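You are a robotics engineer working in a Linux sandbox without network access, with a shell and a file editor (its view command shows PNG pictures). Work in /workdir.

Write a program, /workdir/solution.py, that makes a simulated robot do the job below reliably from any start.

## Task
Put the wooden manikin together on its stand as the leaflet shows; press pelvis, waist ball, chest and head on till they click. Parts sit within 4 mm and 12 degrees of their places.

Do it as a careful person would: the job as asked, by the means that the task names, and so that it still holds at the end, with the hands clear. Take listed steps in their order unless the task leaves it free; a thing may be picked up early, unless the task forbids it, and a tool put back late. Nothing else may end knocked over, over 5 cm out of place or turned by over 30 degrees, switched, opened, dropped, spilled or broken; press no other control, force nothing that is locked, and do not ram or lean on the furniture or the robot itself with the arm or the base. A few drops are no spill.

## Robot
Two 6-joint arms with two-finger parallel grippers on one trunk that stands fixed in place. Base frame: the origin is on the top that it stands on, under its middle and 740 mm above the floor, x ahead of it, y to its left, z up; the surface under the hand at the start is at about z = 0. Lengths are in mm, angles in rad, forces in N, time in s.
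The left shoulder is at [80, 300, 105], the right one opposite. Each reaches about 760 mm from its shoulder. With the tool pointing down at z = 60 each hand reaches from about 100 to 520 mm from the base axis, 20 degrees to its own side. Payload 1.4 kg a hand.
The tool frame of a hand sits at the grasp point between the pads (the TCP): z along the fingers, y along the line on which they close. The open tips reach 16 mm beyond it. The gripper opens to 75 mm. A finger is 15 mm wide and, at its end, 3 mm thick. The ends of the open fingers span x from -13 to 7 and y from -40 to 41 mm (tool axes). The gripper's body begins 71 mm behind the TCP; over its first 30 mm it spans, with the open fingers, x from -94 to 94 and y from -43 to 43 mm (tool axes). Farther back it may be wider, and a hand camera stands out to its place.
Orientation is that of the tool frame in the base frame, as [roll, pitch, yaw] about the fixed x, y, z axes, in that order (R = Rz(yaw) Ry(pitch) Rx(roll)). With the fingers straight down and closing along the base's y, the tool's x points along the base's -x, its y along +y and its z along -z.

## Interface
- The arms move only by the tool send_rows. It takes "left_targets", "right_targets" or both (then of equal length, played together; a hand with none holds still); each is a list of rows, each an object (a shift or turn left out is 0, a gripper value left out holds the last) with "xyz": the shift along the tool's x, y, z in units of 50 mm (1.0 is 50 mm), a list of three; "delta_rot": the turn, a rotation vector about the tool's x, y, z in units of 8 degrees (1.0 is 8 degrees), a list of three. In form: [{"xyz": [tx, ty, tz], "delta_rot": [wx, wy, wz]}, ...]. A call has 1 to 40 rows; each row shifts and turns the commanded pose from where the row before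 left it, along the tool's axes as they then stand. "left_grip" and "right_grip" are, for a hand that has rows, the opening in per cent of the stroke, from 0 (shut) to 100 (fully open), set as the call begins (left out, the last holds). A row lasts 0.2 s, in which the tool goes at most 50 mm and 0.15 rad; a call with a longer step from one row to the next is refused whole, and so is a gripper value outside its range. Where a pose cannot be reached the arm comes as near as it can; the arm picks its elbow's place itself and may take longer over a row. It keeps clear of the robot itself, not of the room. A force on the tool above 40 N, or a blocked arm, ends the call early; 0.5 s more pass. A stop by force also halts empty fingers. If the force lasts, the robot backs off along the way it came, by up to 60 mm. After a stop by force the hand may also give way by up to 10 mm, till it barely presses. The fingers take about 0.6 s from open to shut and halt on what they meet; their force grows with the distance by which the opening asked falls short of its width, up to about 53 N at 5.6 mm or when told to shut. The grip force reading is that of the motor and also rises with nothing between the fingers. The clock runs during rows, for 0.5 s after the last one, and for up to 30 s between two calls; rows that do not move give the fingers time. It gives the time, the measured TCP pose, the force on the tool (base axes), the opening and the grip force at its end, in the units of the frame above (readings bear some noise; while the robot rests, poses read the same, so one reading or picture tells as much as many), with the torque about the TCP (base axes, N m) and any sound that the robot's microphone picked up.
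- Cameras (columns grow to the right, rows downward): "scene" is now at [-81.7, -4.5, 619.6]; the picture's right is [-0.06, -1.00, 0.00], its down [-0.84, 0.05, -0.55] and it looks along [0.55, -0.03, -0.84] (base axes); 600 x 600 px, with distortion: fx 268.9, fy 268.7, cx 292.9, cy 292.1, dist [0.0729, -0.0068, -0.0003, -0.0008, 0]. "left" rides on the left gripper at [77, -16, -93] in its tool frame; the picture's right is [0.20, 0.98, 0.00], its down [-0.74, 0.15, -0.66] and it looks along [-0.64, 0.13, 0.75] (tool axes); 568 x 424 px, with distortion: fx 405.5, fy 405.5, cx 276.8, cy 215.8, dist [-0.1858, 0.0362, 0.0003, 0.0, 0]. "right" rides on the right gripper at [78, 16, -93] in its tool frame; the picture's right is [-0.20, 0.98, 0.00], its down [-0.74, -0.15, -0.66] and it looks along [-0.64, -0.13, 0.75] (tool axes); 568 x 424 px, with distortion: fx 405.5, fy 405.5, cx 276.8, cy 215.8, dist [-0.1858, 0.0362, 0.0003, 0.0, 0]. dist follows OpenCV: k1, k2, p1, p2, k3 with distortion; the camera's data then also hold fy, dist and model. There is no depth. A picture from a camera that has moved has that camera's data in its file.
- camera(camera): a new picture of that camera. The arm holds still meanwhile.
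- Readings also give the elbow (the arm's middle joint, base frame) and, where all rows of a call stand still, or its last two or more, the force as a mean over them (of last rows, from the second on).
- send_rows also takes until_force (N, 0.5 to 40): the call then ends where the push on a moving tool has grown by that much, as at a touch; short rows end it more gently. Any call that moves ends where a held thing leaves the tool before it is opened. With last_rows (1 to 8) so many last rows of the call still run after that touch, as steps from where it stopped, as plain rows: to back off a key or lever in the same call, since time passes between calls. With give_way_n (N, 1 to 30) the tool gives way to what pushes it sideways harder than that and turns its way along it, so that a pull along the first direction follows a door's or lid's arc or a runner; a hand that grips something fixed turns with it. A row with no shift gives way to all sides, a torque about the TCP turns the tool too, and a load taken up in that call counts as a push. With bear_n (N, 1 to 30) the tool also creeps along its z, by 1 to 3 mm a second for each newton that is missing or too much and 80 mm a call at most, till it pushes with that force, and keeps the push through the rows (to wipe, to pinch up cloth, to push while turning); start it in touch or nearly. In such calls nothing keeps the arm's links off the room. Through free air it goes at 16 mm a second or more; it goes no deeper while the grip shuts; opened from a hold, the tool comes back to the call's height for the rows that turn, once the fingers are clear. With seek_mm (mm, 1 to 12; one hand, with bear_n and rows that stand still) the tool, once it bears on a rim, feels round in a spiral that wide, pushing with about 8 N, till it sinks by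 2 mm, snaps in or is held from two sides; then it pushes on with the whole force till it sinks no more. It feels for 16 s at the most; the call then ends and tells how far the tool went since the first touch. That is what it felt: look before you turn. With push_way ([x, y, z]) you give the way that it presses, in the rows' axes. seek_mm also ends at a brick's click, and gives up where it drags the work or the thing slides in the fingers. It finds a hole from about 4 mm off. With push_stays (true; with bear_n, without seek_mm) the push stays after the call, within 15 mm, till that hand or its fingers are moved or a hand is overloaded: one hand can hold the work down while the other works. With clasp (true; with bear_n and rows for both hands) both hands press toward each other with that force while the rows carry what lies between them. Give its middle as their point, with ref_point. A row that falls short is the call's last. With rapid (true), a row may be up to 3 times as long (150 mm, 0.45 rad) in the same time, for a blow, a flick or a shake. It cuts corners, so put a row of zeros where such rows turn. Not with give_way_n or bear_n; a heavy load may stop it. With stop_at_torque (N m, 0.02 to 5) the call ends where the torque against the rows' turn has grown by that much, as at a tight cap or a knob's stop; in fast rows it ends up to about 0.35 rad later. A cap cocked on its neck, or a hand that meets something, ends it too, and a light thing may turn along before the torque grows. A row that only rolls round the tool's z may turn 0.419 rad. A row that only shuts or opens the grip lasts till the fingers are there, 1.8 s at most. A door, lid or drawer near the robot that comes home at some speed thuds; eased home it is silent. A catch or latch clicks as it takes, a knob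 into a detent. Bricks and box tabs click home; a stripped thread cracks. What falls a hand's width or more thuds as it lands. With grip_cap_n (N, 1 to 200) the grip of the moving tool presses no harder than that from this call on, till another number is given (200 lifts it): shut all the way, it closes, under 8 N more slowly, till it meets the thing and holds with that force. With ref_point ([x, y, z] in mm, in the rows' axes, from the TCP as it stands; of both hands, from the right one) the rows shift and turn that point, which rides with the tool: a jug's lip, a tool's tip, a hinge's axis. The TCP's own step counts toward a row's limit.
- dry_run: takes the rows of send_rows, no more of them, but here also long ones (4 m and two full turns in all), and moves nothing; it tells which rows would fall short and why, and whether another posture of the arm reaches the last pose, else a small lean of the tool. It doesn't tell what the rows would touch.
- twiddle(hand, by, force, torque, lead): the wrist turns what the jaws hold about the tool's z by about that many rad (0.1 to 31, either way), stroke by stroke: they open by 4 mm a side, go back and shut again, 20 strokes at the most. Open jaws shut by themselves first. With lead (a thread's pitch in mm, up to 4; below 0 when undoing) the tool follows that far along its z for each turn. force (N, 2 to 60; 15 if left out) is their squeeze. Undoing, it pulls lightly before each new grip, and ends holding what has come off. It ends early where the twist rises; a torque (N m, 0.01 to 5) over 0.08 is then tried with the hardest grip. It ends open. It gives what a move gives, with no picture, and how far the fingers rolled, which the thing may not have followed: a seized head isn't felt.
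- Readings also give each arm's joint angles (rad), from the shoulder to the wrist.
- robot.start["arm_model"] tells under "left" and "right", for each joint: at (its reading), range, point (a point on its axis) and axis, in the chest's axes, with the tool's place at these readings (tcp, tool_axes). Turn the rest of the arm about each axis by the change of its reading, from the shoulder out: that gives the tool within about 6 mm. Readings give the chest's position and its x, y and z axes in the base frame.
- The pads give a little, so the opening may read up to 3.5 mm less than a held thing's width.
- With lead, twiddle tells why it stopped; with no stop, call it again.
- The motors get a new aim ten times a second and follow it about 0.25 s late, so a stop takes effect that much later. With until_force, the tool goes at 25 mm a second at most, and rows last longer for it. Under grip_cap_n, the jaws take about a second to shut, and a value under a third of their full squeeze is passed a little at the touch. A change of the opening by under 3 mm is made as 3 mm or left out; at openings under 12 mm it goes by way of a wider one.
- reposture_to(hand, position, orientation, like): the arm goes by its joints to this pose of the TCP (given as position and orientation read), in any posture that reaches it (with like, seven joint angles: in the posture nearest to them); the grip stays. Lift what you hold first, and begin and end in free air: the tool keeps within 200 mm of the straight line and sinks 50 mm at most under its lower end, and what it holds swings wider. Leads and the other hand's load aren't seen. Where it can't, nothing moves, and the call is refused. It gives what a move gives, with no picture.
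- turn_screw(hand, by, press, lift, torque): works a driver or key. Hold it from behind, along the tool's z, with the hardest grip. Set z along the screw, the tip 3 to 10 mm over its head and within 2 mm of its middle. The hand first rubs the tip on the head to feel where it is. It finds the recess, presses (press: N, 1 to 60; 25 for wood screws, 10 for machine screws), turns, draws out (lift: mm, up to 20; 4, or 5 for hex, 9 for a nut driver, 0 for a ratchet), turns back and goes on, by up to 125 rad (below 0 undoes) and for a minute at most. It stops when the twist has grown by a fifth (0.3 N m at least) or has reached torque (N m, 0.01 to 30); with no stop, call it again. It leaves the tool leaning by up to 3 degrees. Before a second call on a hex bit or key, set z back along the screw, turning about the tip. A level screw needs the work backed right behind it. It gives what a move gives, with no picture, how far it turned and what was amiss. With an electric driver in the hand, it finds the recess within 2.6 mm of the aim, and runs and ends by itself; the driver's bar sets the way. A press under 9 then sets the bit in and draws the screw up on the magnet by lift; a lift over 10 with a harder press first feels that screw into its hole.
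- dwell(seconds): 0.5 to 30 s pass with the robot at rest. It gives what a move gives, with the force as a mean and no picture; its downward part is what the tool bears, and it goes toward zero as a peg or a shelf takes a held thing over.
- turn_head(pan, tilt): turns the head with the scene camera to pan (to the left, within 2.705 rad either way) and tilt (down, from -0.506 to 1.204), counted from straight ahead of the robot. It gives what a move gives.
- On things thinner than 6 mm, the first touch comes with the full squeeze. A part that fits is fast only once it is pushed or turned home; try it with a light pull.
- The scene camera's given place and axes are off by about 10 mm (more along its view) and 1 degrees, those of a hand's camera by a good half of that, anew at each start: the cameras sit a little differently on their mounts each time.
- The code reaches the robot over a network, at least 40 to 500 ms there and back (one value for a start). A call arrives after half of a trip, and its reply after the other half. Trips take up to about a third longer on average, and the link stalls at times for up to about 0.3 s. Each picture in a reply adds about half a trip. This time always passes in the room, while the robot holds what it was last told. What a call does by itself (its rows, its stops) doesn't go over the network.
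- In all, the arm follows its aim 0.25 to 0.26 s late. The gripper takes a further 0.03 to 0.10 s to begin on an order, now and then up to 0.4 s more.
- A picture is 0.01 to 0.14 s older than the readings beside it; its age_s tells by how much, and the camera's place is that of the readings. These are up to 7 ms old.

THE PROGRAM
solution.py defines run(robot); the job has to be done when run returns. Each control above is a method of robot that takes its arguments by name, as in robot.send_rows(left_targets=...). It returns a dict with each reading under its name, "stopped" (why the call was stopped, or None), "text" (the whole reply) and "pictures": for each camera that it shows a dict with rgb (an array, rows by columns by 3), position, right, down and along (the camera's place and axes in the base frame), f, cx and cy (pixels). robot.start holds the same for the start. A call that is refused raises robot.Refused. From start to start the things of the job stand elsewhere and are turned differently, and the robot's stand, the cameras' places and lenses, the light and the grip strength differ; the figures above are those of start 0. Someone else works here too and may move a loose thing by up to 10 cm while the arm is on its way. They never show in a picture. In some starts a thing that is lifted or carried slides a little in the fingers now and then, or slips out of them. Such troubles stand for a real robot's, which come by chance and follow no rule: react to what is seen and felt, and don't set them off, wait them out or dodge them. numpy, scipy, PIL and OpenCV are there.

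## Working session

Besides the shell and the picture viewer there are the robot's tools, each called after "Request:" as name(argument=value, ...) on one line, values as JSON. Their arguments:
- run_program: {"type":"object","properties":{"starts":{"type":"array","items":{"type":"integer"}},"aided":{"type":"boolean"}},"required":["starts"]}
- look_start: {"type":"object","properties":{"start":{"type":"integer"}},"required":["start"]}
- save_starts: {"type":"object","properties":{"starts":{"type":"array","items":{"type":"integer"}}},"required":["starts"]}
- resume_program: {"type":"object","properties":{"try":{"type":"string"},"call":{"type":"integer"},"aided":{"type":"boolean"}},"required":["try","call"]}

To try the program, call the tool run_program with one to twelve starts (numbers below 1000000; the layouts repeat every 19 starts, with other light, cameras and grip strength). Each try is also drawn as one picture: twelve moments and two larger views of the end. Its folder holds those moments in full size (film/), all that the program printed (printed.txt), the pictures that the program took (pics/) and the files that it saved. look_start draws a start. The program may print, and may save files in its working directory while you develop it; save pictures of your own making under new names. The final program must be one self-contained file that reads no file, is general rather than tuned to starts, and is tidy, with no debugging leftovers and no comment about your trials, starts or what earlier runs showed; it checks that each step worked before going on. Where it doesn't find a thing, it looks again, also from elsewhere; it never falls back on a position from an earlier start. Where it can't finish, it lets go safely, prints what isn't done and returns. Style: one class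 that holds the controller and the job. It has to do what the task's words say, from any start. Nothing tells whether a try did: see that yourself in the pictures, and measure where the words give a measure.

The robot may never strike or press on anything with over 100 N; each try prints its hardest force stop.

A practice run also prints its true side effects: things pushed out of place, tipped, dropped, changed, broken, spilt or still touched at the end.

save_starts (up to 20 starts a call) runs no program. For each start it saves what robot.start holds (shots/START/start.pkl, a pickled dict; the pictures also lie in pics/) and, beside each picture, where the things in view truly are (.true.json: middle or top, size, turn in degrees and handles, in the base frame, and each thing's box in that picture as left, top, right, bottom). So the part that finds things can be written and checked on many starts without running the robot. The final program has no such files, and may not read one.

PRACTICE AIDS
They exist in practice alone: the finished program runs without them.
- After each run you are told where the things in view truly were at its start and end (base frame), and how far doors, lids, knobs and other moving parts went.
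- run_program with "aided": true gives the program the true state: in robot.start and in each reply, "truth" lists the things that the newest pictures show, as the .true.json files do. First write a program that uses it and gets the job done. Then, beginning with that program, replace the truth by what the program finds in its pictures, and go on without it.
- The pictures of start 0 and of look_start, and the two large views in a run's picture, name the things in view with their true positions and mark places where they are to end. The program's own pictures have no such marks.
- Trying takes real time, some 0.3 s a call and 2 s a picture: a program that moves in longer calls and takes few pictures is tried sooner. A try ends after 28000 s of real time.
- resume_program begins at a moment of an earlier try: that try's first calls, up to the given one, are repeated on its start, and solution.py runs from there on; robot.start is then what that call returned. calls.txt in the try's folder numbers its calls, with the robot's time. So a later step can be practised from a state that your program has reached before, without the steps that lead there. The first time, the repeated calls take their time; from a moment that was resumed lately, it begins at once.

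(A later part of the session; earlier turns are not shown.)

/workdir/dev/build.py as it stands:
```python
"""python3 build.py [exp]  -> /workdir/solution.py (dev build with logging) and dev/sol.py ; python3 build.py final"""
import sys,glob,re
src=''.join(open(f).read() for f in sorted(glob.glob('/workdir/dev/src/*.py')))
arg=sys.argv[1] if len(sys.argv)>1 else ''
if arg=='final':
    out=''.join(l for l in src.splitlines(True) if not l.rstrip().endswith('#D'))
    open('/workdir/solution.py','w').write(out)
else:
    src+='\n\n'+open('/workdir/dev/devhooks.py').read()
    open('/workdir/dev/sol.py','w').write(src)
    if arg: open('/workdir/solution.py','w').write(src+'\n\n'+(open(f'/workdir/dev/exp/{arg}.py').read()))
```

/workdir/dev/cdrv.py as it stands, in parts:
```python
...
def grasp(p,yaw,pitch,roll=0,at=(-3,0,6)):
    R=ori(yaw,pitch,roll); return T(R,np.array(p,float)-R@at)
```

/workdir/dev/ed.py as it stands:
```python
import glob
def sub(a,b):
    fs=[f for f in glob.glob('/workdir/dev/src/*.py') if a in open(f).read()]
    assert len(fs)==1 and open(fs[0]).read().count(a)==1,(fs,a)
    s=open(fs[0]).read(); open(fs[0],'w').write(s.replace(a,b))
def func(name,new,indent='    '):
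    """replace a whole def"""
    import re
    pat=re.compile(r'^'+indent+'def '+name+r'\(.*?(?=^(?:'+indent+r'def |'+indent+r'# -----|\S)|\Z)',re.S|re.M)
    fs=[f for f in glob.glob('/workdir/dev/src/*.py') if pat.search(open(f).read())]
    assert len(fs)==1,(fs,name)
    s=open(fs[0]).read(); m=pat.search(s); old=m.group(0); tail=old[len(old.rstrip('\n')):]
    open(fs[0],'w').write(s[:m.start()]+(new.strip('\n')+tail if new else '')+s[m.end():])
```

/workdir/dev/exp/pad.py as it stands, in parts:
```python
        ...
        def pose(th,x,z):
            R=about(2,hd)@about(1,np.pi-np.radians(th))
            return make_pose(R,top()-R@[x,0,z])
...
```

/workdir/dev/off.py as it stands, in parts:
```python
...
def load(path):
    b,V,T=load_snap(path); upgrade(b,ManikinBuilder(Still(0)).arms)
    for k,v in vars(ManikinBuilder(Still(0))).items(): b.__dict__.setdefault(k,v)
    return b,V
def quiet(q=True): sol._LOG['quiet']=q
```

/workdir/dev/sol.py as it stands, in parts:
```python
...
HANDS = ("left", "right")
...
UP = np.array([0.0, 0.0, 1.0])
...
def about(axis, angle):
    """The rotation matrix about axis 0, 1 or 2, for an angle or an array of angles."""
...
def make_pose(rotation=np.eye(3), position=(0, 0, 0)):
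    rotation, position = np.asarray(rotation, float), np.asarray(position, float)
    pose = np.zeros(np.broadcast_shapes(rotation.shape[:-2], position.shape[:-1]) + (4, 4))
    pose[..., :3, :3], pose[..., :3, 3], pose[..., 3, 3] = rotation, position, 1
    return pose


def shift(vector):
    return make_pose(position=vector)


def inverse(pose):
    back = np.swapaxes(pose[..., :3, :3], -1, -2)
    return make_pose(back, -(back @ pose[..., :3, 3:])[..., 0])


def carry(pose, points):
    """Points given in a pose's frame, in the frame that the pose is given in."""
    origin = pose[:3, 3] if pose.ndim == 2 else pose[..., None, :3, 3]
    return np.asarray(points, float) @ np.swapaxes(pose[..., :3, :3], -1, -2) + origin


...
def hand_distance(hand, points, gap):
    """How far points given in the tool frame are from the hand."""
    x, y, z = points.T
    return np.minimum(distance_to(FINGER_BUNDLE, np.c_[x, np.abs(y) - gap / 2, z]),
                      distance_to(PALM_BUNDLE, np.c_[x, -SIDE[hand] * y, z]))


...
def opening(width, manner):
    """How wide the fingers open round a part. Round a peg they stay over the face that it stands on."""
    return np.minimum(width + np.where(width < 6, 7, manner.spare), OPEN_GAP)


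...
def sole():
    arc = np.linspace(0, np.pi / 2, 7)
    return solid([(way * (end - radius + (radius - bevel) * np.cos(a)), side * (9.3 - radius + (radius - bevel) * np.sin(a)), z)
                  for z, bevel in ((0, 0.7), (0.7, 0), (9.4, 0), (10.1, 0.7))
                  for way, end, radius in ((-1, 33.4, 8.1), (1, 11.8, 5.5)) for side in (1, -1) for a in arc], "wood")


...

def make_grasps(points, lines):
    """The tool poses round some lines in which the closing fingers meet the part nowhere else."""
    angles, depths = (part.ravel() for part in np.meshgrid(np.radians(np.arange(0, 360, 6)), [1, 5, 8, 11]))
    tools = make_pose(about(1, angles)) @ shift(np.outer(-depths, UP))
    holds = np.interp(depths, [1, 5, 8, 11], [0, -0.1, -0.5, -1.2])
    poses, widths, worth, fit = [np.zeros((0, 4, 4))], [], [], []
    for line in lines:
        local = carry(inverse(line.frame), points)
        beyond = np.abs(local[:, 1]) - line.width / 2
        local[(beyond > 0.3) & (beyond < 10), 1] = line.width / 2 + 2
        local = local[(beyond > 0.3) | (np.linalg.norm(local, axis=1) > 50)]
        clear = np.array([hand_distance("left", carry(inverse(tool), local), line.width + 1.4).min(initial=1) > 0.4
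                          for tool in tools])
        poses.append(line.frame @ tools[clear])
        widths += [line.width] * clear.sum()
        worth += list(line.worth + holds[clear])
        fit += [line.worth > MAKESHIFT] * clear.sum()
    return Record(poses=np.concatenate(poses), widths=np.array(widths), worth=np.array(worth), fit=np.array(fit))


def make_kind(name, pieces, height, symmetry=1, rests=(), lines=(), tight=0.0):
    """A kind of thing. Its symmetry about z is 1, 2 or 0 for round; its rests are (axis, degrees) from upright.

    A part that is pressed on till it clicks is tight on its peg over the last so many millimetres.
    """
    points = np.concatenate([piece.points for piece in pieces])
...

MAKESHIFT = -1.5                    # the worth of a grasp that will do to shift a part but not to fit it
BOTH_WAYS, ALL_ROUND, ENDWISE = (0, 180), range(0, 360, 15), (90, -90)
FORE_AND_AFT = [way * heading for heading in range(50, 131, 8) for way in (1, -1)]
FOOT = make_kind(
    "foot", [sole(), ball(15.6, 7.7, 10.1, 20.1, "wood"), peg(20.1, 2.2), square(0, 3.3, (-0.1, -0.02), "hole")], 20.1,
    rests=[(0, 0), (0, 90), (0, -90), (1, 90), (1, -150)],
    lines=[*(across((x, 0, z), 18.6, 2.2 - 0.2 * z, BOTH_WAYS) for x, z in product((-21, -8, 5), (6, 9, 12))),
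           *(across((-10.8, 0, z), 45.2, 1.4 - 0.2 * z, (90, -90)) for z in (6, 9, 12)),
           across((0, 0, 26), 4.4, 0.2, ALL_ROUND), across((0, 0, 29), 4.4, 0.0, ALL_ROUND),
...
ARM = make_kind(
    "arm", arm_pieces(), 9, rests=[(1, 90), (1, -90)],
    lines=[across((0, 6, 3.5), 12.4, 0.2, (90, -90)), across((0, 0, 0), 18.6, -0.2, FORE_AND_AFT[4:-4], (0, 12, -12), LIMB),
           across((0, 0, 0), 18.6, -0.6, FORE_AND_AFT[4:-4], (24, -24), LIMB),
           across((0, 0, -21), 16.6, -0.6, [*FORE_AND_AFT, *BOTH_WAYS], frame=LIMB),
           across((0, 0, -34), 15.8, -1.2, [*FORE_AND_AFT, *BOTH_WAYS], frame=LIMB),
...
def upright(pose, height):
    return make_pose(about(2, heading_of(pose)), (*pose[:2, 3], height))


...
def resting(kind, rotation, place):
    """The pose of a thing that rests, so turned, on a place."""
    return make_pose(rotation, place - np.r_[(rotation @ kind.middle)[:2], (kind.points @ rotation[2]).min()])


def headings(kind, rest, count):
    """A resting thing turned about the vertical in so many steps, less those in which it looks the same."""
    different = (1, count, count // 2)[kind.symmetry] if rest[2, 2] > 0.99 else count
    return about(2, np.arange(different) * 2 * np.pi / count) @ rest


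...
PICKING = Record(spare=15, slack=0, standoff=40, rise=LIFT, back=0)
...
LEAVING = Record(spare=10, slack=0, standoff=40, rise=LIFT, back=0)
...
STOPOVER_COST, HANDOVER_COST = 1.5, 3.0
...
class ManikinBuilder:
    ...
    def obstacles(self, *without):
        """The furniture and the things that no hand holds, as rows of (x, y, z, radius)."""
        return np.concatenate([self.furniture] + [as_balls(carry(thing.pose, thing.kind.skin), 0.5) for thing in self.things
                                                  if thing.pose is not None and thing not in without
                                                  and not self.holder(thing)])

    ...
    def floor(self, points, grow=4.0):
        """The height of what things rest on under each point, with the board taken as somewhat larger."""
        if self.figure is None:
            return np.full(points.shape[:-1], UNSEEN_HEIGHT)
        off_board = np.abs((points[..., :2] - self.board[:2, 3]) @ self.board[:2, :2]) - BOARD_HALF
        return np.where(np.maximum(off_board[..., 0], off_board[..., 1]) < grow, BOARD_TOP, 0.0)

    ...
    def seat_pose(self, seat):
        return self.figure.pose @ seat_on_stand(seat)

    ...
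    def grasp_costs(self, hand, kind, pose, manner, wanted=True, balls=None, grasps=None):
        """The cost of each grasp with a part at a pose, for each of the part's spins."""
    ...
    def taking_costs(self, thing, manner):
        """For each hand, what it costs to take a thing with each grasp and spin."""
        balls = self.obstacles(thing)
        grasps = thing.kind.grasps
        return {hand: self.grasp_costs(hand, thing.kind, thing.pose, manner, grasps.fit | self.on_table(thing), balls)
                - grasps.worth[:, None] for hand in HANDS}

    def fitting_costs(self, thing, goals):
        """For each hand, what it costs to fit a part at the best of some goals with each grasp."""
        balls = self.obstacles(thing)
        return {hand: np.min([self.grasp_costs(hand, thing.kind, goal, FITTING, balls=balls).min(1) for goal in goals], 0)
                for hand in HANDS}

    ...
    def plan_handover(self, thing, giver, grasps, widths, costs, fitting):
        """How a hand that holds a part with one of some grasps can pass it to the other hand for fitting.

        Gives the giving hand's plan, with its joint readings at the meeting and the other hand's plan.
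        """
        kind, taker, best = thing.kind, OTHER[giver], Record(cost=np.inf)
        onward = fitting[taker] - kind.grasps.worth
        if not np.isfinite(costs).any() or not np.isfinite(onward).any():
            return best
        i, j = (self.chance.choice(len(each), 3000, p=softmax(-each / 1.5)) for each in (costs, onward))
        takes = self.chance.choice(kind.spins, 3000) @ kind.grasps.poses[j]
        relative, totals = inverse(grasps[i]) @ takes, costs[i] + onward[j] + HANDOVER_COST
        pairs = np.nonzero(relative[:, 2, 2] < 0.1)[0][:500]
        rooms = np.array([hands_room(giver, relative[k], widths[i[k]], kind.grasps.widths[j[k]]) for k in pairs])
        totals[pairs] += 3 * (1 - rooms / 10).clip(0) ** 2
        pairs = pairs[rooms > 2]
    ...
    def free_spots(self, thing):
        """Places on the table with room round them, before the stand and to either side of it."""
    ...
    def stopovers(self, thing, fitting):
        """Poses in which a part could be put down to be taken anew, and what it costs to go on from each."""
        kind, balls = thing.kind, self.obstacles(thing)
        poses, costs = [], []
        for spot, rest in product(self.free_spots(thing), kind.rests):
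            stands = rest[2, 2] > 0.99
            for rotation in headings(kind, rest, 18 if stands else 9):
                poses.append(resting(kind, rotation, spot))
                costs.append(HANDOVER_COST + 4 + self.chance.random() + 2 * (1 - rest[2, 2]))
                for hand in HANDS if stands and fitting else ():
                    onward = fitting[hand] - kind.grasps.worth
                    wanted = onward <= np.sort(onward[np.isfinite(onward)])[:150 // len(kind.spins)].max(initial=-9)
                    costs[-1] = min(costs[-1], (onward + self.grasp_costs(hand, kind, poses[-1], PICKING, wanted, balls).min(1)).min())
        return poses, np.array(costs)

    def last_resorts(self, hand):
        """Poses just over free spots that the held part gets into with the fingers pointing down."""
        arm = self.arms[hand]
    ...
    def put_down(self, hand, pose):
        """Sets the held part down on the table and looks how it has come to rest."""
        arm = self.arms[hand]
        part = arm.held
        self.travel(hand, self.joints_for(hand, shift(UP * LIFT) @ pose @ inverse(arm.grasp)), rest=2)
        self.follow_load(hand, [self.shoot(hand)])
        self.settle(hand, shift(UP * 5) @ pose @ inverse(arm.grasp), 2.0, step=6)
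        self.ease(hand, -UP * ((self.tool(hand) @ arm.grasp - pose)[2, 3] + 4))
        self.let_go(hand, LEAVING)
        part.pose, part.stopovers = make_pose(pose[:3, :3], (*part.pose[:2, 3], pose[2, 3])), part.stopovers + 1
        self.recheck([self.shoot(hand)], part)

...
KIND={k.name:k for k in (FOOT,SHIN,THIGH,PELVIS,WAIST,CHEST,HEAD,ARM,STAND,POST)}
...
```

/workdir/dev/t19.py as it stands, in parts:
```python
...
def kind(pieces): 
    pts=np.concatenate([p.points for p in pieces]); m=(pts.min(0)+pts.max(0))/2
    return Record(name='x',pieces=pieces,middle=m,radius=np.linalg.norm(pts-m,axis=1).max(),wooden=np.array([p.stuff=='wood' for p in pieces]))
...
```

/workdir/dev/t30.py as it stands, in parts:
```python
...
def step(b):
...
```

View /workdir/tmp/a.png

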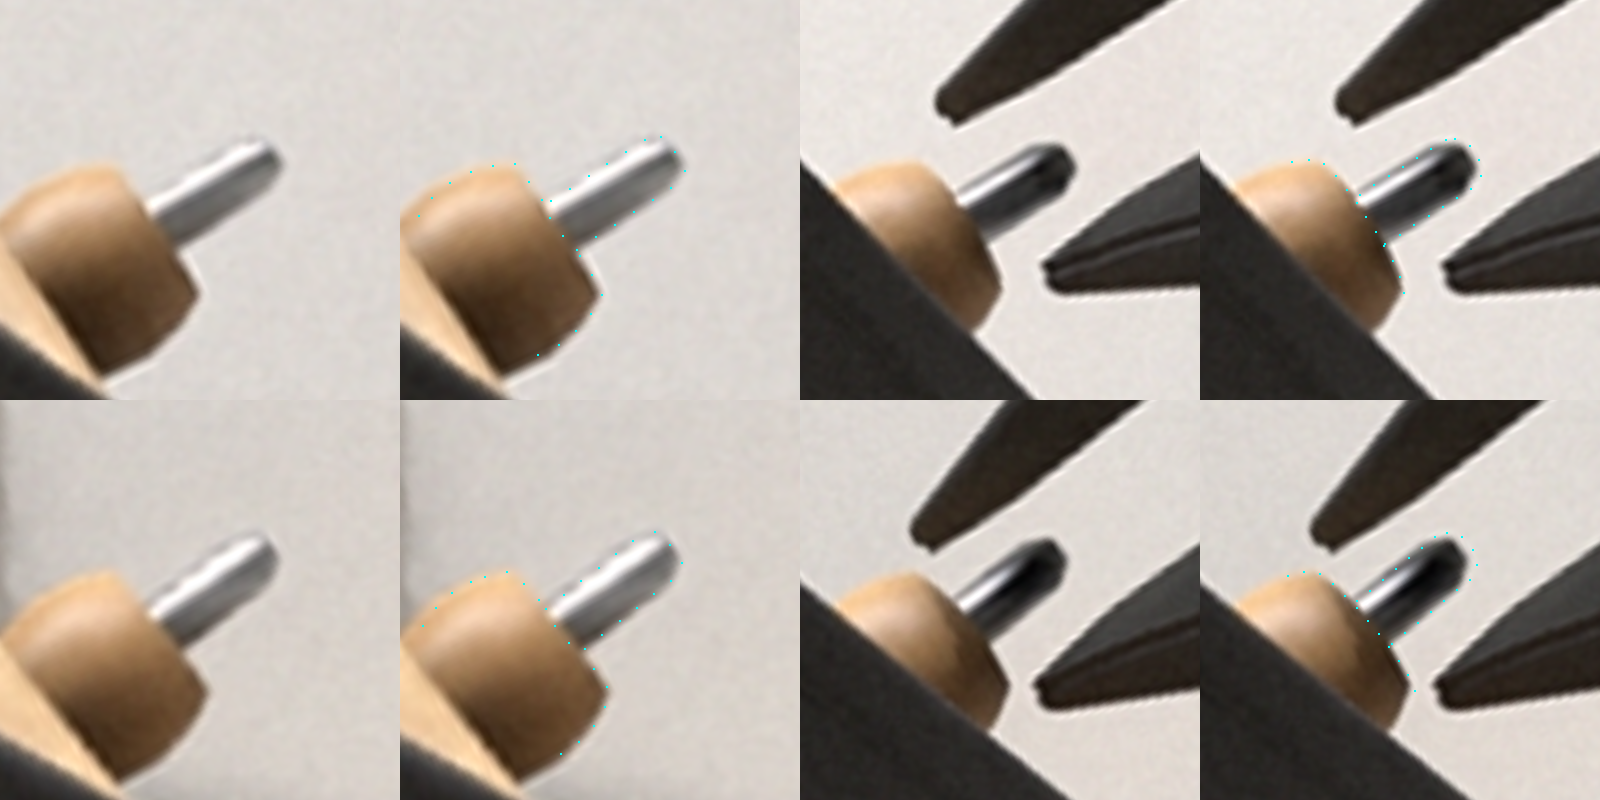

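```bash
cd /workdir/dev; cat > /tmp/e.py <<'E'
from ed import *
func('make_grasps','''
def make_grasps(points, lines):
    """The tool poses round some lines in which the closing fingers meet the part nowhere else.

    Some of them come again with the hand leaning to a side, for a part that lies close by something.
    """
    angles, depths = (part.ravel() for part in np.meshgrid(np.arange(0, 360, 6), [1, 5, 8, 11]))
    turns, backs = make_pose(about(1, np.radians(angles))), shift(np.outer(-depths, UP))
    holds = np.interp(depths, [1, 5, 8, 11], [0, -0.1, -0.5, -1.2])
    poses, widths, worth, fit = [np.zeros((0, 4, 4))], [], [], []
    for line in lines:
        local = carry(inverse(line.frame), points)
        beyond = np.abs(local[:, 1]) - line.width / 2
        local[(beyond > 0.3) & (beyond < 10), 1] = line.width / 2 + 2
        local = local[(beyond > 0.3) | (np.linalg.norm(local, axis=1) > 50)]
        clear = np.array([hand_distance("left", carry(inverse(tool), local), line.width + 1.4).min(initial=1) > 0.4
                          for tool in turns @ backs])
        for lean in (0, 0.3, -0.3) if line.width > THIN else (0,):
            taken = clear & (depths > 5) & (angles % 12 == 0) if lean else clear
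            poses.append(line.frame @ turns[taken] @ make_pose(about(0, lean)) @ backs[taken])
            widths += [line.width + 4 * abs(lean)] * taken.sum()
            worth += list(line.worth + holds[taken] - 25 * abs(lean))
            fit += [line.worth > MAKESHIFT and not lean] * taken.sum()
    return Record(poses=np.concatenate(poses), widths=np.array(widths), worth=np.array(worth), fit=np.array(fit))
''','')
sub('''MAKESHIFT = -1.5                    # the worth of a grasp that will do to shift a part but not to fit it
''','''MAKESHIFT = -1.5                    # the worth of a grasp that will do to shift a part but not to fit it
THIN = 6.0                          # a grasp that is narrower than this is on a peg
''')
sub("np.where(width < 6, 7, manner.spare)","np.where(width < THIN, 7, manner.spare)")
sub("        onward = fitting[taker] - kind.grasps.worth\n","        onward = np.where(kind.grasps.widths > THIN, fitting[taker] - kind.grasps.worth, np.inf)\n")
sub('''                    costs[-1] = min(costs[-1], (onward + self.grasp_costs(hand, kind, poses[-1], PICKING, wanted, balls).min(1)).min())
''','''                    costs[-1] = min(costs[-1], (onward + self.grasp_costs(hand, kind, poses[-1], PICKING, wanted, balls).min(1)).min())
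                if stands and kind is FOOT:
                    poses += [resting(kind, rotation @ about(0, lean), spot) for lean in (0.38, -0.38)]
                    costs += [costs[-1] + 2] * 2
''')
sub('''        """Poses in which a part could be put down to be taken anew, and what it costs to go on from each."""''',
'''        """Poses in which a part could be put down to be taken anew, and what it costs to go on from each.

        A foot may be left leaning, for it settles on its sole.
        """''')
sub('''        part.pose, part.stopovers = make_pose(pose[:3, :3], (*part.pose[:2, 3], pose[2, 3])), part.stopovers + 1
''','''        pose = upright(pose, self.floor(pose[:3, 3])) if pose[2, 2] > 0.9 else pose
        part.pose, part.stopovers = make_pose(pose[:3, :3], (*part.pose[:2, 3], pose[2, 3])), part.stopovers + 1
''')
E
./r /tmp/e.py; python3 build.py main; cat > /tmp/v.py <<'E'
import time; t0=time.time()
from off import *
import t30
print(time.time()-t0,[(k.name,len(k.grasps.poses)) for k in KIND.values()])
quiet()
for c in (106,124,180):
    b,_=load(f'/workdir/runs/033_start18/ck_{c:04d}.pkl')
    while b.seats[0].pose is None:
        t0=time.time()
        try: p=t30.step(b)
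        except Setback as e: print(e); break
        print(c,p.thing.kind.name,p.hand,p.purpose,p.manner.spare,round(p.cost,1),p.width,p.grasp[:3,3],p.grasp[:3,2],p.thing.pose[:3,3],p.thing.pose[2,2].round(2),round(time.time()-t0))
        if p.thing.pose[2,2]>0.9: p.thing.pose=upright(p.thing.pose,b.floor(p.thing.pose[:3,3]))
E
./r /tmp/v.py
```

```text
22.084988355636597 [('foot', 10329), ('shin', 588), ('thigh', 521), ('pelvis', 1803), ('waist ball', 1462), ('chest', 1273), ('head', 1147), ('arm', 14493), ('stand', 0), ('post', 0)]
106 foot left put down 15 12.5 45.2 [-10.8   10.76   3.71] [ 0.   -0.98  0.21] [177.04  22.04   9.3 ] 0.0 6
106 foot right hand over 15 12.3 45.2 [-10.8   10.46   2.6 ] [-0.   -0.95  0.31] [177.04  22.04   9.3 ] 0.0 11
124 foot left hand over 15 7.6 4.4 [ 2.78 10.39 26.71] [-0.25 -0.94  0.21] [170.9   40.86  11.99] -0.08 10
180 foot left hand over 15 13.5 19.8 [12.27 -2.36  3.64] [-0.91  0.3   0.3 ] [375.5  109.06  35.95] -0.83 15
```

```bash
cd /workdir/dev; cat > /tmp/v.py <<'E'
from off import *
import t30
quiet()
b,_=load(f'/workdir/runs/033_start18/ck_0106.pkl'); G=FOOT.grasps
t=[t for t in b.things if t.kind is FOOT][0]
def by(c): return {float(w):(int(np.isfinite(c[G.widths==w]).sum()),float(c[G.widths==w].min().round(1))) for w in np.unique(G.widths) if np.isfinite(c[G.widths==w]).any()}
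fit=b.fitting_costs(t,[b.seat_pose(b.seats[0])])
for h in HANDS:
    print('fit',h,by(fit[h]-G.worth))
    for w in (18.6,45.2):
        k=np.where(G.widths==w,fit[h]-G.worth,np.inf).argmin(); print('     ',G.poses[k,:3,3],G.poses[k,:3,2],G.poses[k,:3,0],fit[h][k])
for _ in range(2):
    tk=b.taking_costs(t,PICKING); print(t.pose[:3,2])
    for h in HANDS: print('take',h,by(tk[h][:,0]))
    if not _: t30.step(b)
for h in HANDS:
  for _ in range(3):
    p=b.plan_handover(t,h,G.poses,G.widths,tk[h].ravel(),fit); print(h,p.cost,np.isfinite(p.cost) and (p.width,p.then.width,p.then.grasp[:3,3],p.then.grasp[:3,2]))
E
./r /tmp/v.py
```

```text
fit left {4.4: (21, 1.3), 18.6: (31, 7.1)}
      [-22.15   0.    22.94] [ 0.1  -0.   -0.99] [ 0.99 -0.    0.1 ] 5.731525163246018
      [-21.   0.   5.] [0. 0. 1.] [1. 0. 0.] inf
fit right {4.4: (34, 1.3), 18.6: (3, 2.8), 45.2: (4, 5.8)}
      [-29.9    0.    18.47] [ 0.81  0.   -0.59] [-0.59  0.   -0.81] 1.447360242977913
      [-10.8  -0.   23. ] [ 0.  0. -1.] [-0. -1. -0.] 3.640994591081299
[-0.07  1.    0.01]
take left {45.2: (5, 1.9)}
take right {}
[-0.98 -0.17  0.  ]
take left {4.4: (6, 1.2), 10.1: (6, 2.7), 45.2: (37, 1.0)}
take right {4.4: (3, 2.3), 10.1: (7, 2.7), 45.2: (20, 1.0)}
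left inf False
left inf False
left inf False
right 12.318932143714184 (np.float64(45.2), np.float64(18.6), array([-9.66,  0.  , 19.83]), array([ 0.21, -0.  , -0.98]))
right 12.318932143714184 (np.float64(45.2), np.float64(18.6), array([-9.66,  0.  , 19.83]), array([ 0.21, -0.  , -0.98]))
right 12.326829586942592 (np.float64(45.2), np.float64(18.6), array([-9.66,  0.  , 19.83]), array([ 0.21, -0.  , -0.98]))
```

```bash
cd /workdir/dev; cat > /tmp/e.py <<'E'
from ed import *
func('stopovers','''
    def stopovers(self, thing, fitting):
        """Poses in which a part could be put down to be taken anew, and what it costs to go on from each.

        From standing it is to go to its seat, from lying to its seat or to standing. A foot may be left
        leaning, for it settles on its sole.
        """
        kind, balls, spots = thing.kind, self.obstacles(thing), self.free_spots(thing)
        hands, unknown, standing = HANDS if fitting else (), HANDOVER_COST + 6, []
        for spot, rotation in product(spots, headings(kind, np.eye(3), 18) if kind is not ARM else ()):
            pose, cost = resting(kind, rotation, spot), unknown + self.chance.random()
            for hand in hands:
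                onward = fitting[hand] - kind.grasps.worth
                wanted = onward <= np.sort(onward[np.isfinite(onward)])[:150 // len(kind.spins)].max(initial=-9)
                cost = min(cost, (onward + self.grasp_costs(hand, kind, pose, PICKING, wanted, balls).min(1)).min())
            standing += [(resting(kind, rotation @ about(0, lean), spot), cost + 2 * abs(lean))
                         for lean in ((0, 0.42, -0.42) if kind is FOOT else (0,))]
        lying = [resting(kind, rotation, spot) for spot, rest in product(spots, kind.rests) if rest[2, 2] < 0.99
                 for rotation in headings(kind, rest, 12)]
        costs = unknown + self.chance.random(len(lying))
        for hand in hands:
            taking = np.array([self.grasp_costs(hand, kind, pose, PICKING, kind.grasps.fit).min(1) for pose in lying])
            onward, wanted = fitting[hand], np.isfinite(taking).any(0)
            for pose, cost in standing if kind.symmetry else ():
                onward = np.minimum(onward, self.grasp_costs(hand, kind, pose, LEAVING, wanted).min(1) + cost + STOPOVER_COST)
            costs = np.minimum(costs, (taking + onward - kind.grasps.worth).min(1))
        both = standing + [(pose, cost + 2 * (1 - pose[2, 2])) for pose, cost in zip(lying, costs)]
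        return [pose for pose, _ in both], np.array([cost for _, cost in both])
''')
E
./r /tmp/e.py; python3 build.py main; sed -i 's/    if p.purpose==.put down.: p.thing.pose=p.thing.goal; p.thing.stopovers+=1/    if p.purpose=="put down": g=p.thing.goal; p.thing.pose=upright(g,b.floor(g[:3,3])) if g[2,2]>0.9 else g; p.thing.stopovers+=1/' t30.py; cat > /tmp/v.py <<'E'
from off import *
import t30
quiet()
for c in (106,124,180):
    b,_=load(f'/workdir/runs/033_start18/ck_{c:04d}.pkl')
    while b.seats[0].pose is None:
        t0=time.time()
        try: p=t30.step(b)
        except Setback as e: print(e); break
        print(c,p.thing.kind.name,p.hand,p.purpose,p.manner.spare,round(p.cost,1),p.width,p.grasp[:3,3],p.grasp[:3,2],p.thing.pose[:3,3],p.thing.pose[:3,2],round(time.time()-t0))
E
./r /tmp/v.py
```

```text
106 foot left put down 15 11.3 45.2 [-10.8   10.76   3.71] [ 0.   -0.98  0.21] [141.26  31.65   9.3 ] [0.87 0.5  0.  ] 13
106 foot left put down 15 7.5 4.4 [ 0.    9.53 34.5 ] [-0.   -0.87 -0.5 ] [279.16 126.21   9.  ] [0. 0. 1.] 15
106 foot left fit 15 1.8 4.4 [ 4.45  7.71 35.47] [-0.4  -0.7  -0.59] [279.16 126.21   9.  ] [0. 0. 1.] 5
124 foot left hand over 15 7.6 4.4 [ 2.78 10.39 26.71] [-0.25 -0.94  0.21] [170.9   40.86  11.99] [-0.06 -1.   -0.08] 21
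180 foot left hand over 15 13.5 19.8 [12.27 -2.36  3.64] [-0.91  0.3   0.3 ] [375.5  109.06  35.95] [-0.36  0.43 -0.83] 20
```

```bash
cd /workdir/dev; ls; wc -l src/*.py; cat exp/main.py; cat resume.txt; ls ../runs | tail -20; cat par.sh; cat t30.py
```

```text
__pycache__
armv.py
armv2.py
build.py
calib.py
carve.py
cdrv.py
chk.py
coarse.py
core0.py
design.py
devhooks.py
dims.py
drv.py
ed.py
exp
fake.py
fake2.py
fitkin.py
fitkin2.py
fitkin3.py
fitshape.py
kin.py
lg.sh
meas.py
mon.sh
off.py
par.sh
pics.py
r
resume.txt
sfm.py
shapes.py
sheet.py
shp.py
shp2.py
sol.py
src
t1.py
t10.py
t11.py
t12.py
t13.py
t14.py
t15.py
t16.py
t17.py
t18.py
t19.py
t2.py
t20.py
t21.py
t22.py
t23.py
t24.py
t25.py
t26.py
t27.py
t28.py
t29.py
t3.py
t30.py
t31.py
t32.py
t33.py
t34.py
t4.py
t5.py
t6.py
t7.py
t8.py
t9.py
tip.py
    96 src/00_head.py
   140 src/10_arm.py
   145 src/20_solids.py
   234 src/25_kinds.py
   112 src/30_pictures.py
   184 src/40_edges.py
   280 src/50_core.py
   323 src/60_seeing.py
   251 src/70_planning.py
   238 src/80_handling.py
   115 src/90_job.py
  2118 total
def run(robot):
    b=begin(robot)
    try: b.build()
    except Exception: log(_tb.format_exc()); print(_tb.format_exc()[-400:])
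/workdir/runs/033_start18/ck_0056.pkl
028_start29
028_start30
028_start31
028_start34
028_start35
028_start37
029_start0
030_start0
031_start11
031_start12
031_start18
031_start2
032_start0
033_start11
033_start12
033_start18
033_start9
034_start18
035_start18
036_start18
#!/bin/bash
export OMP_NUM_THREADS=1 OPENBLAS_NUM_THREADS=1 PYTHONPATH=/workdir/dev:$PYTHONPATH
s=$1; shift
python3 $s ${A:-0,2,4,6,8,10,12,14,16,18} "$@" > /workdir/tmp/o0.txt 2>&1 &
python3 $s ${B:-1,3,5,7,9,11,13,15,17} "$@" > /workdir/tmp/o1.txt 2>&1; wait
cat /workdir/tmp/o[01].txt | sed 's/np.float64//g; s/np.float32//g; s/array//g' | sort -s -n -k1,1 | cut -c1-${W:-330}
"""dry planning of a whole job"""
from off import *
quiet(); cv2.setNumThreads(1)
def seat_it(b,s,t): s.pose=seat_on_stand(s); b.things.remove(t); b.figure.kind=joined(b.figure.kind,s.kind,s.pose)
def step(b):
    empty=[s for s in b.seats if s.pose is None]; seats=[s for s in empty if s.kind is empty[0].kind]; got=[]
    b.pick=got.append
    try: b.take_next(seats[0].kind,[b.seat_pose(s) for s in seats])
    finally: del b.pick
    p=got[0]
    if p.purpose=="put down": g=p.thing.goal; p.thing.pose=upright(g,b.floor(g[:3,3])) if g[2,2]>0.9 else g; p.thing.stopovers+=1
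    else:
        q=p if p.purpose=='fit' else p.then; G=Record(poses=q.grasp[None],widths=np.array([q.width]),fit=True)
        seat_it(b,min(seats,key=lambda s:b.grasp_costs(q.hand,s.kind,b.seat_pose(s),FITTING,balls=b.obstacles(p.thing),grasps=G).min()),p.thing)
    return p
def dry(b):
    out=[]
    while any(s.pose is None for s in b.seats):
        try:
            p=step(b)
            out.append(f"{p.thing.kind.name[:2]}{p.hand[0].upper()}{p.cost:.0f}{'*'*(p.manner.slack>0)}{dict(f='',p='>',h='=')[p.purpose[0]]}")
            if p.thing.stopovers>4: raise Setback
        except Setback as e:
            s=next(s for s in b.seats if s.pose is None); t=next(t for t in b.things if t.kind is s.kind)
            out.append(f'!!{s.kind.name}{(middle_of(t)-b.figure.pose[:3,3])[:2].round()}'); seat_it(b,s,t)
    return out
if __name__=='__main__':
  for n in [int(a) for a in sys.argv[1].split(',')]:
    b,_=load(f'/workdir/tmp/lay_{n}.pkl'); t0=time.time(); out=dry(b)
    print(n,len(out),round(time.time()-t0),'s',' '.join(out),flush=True)
```

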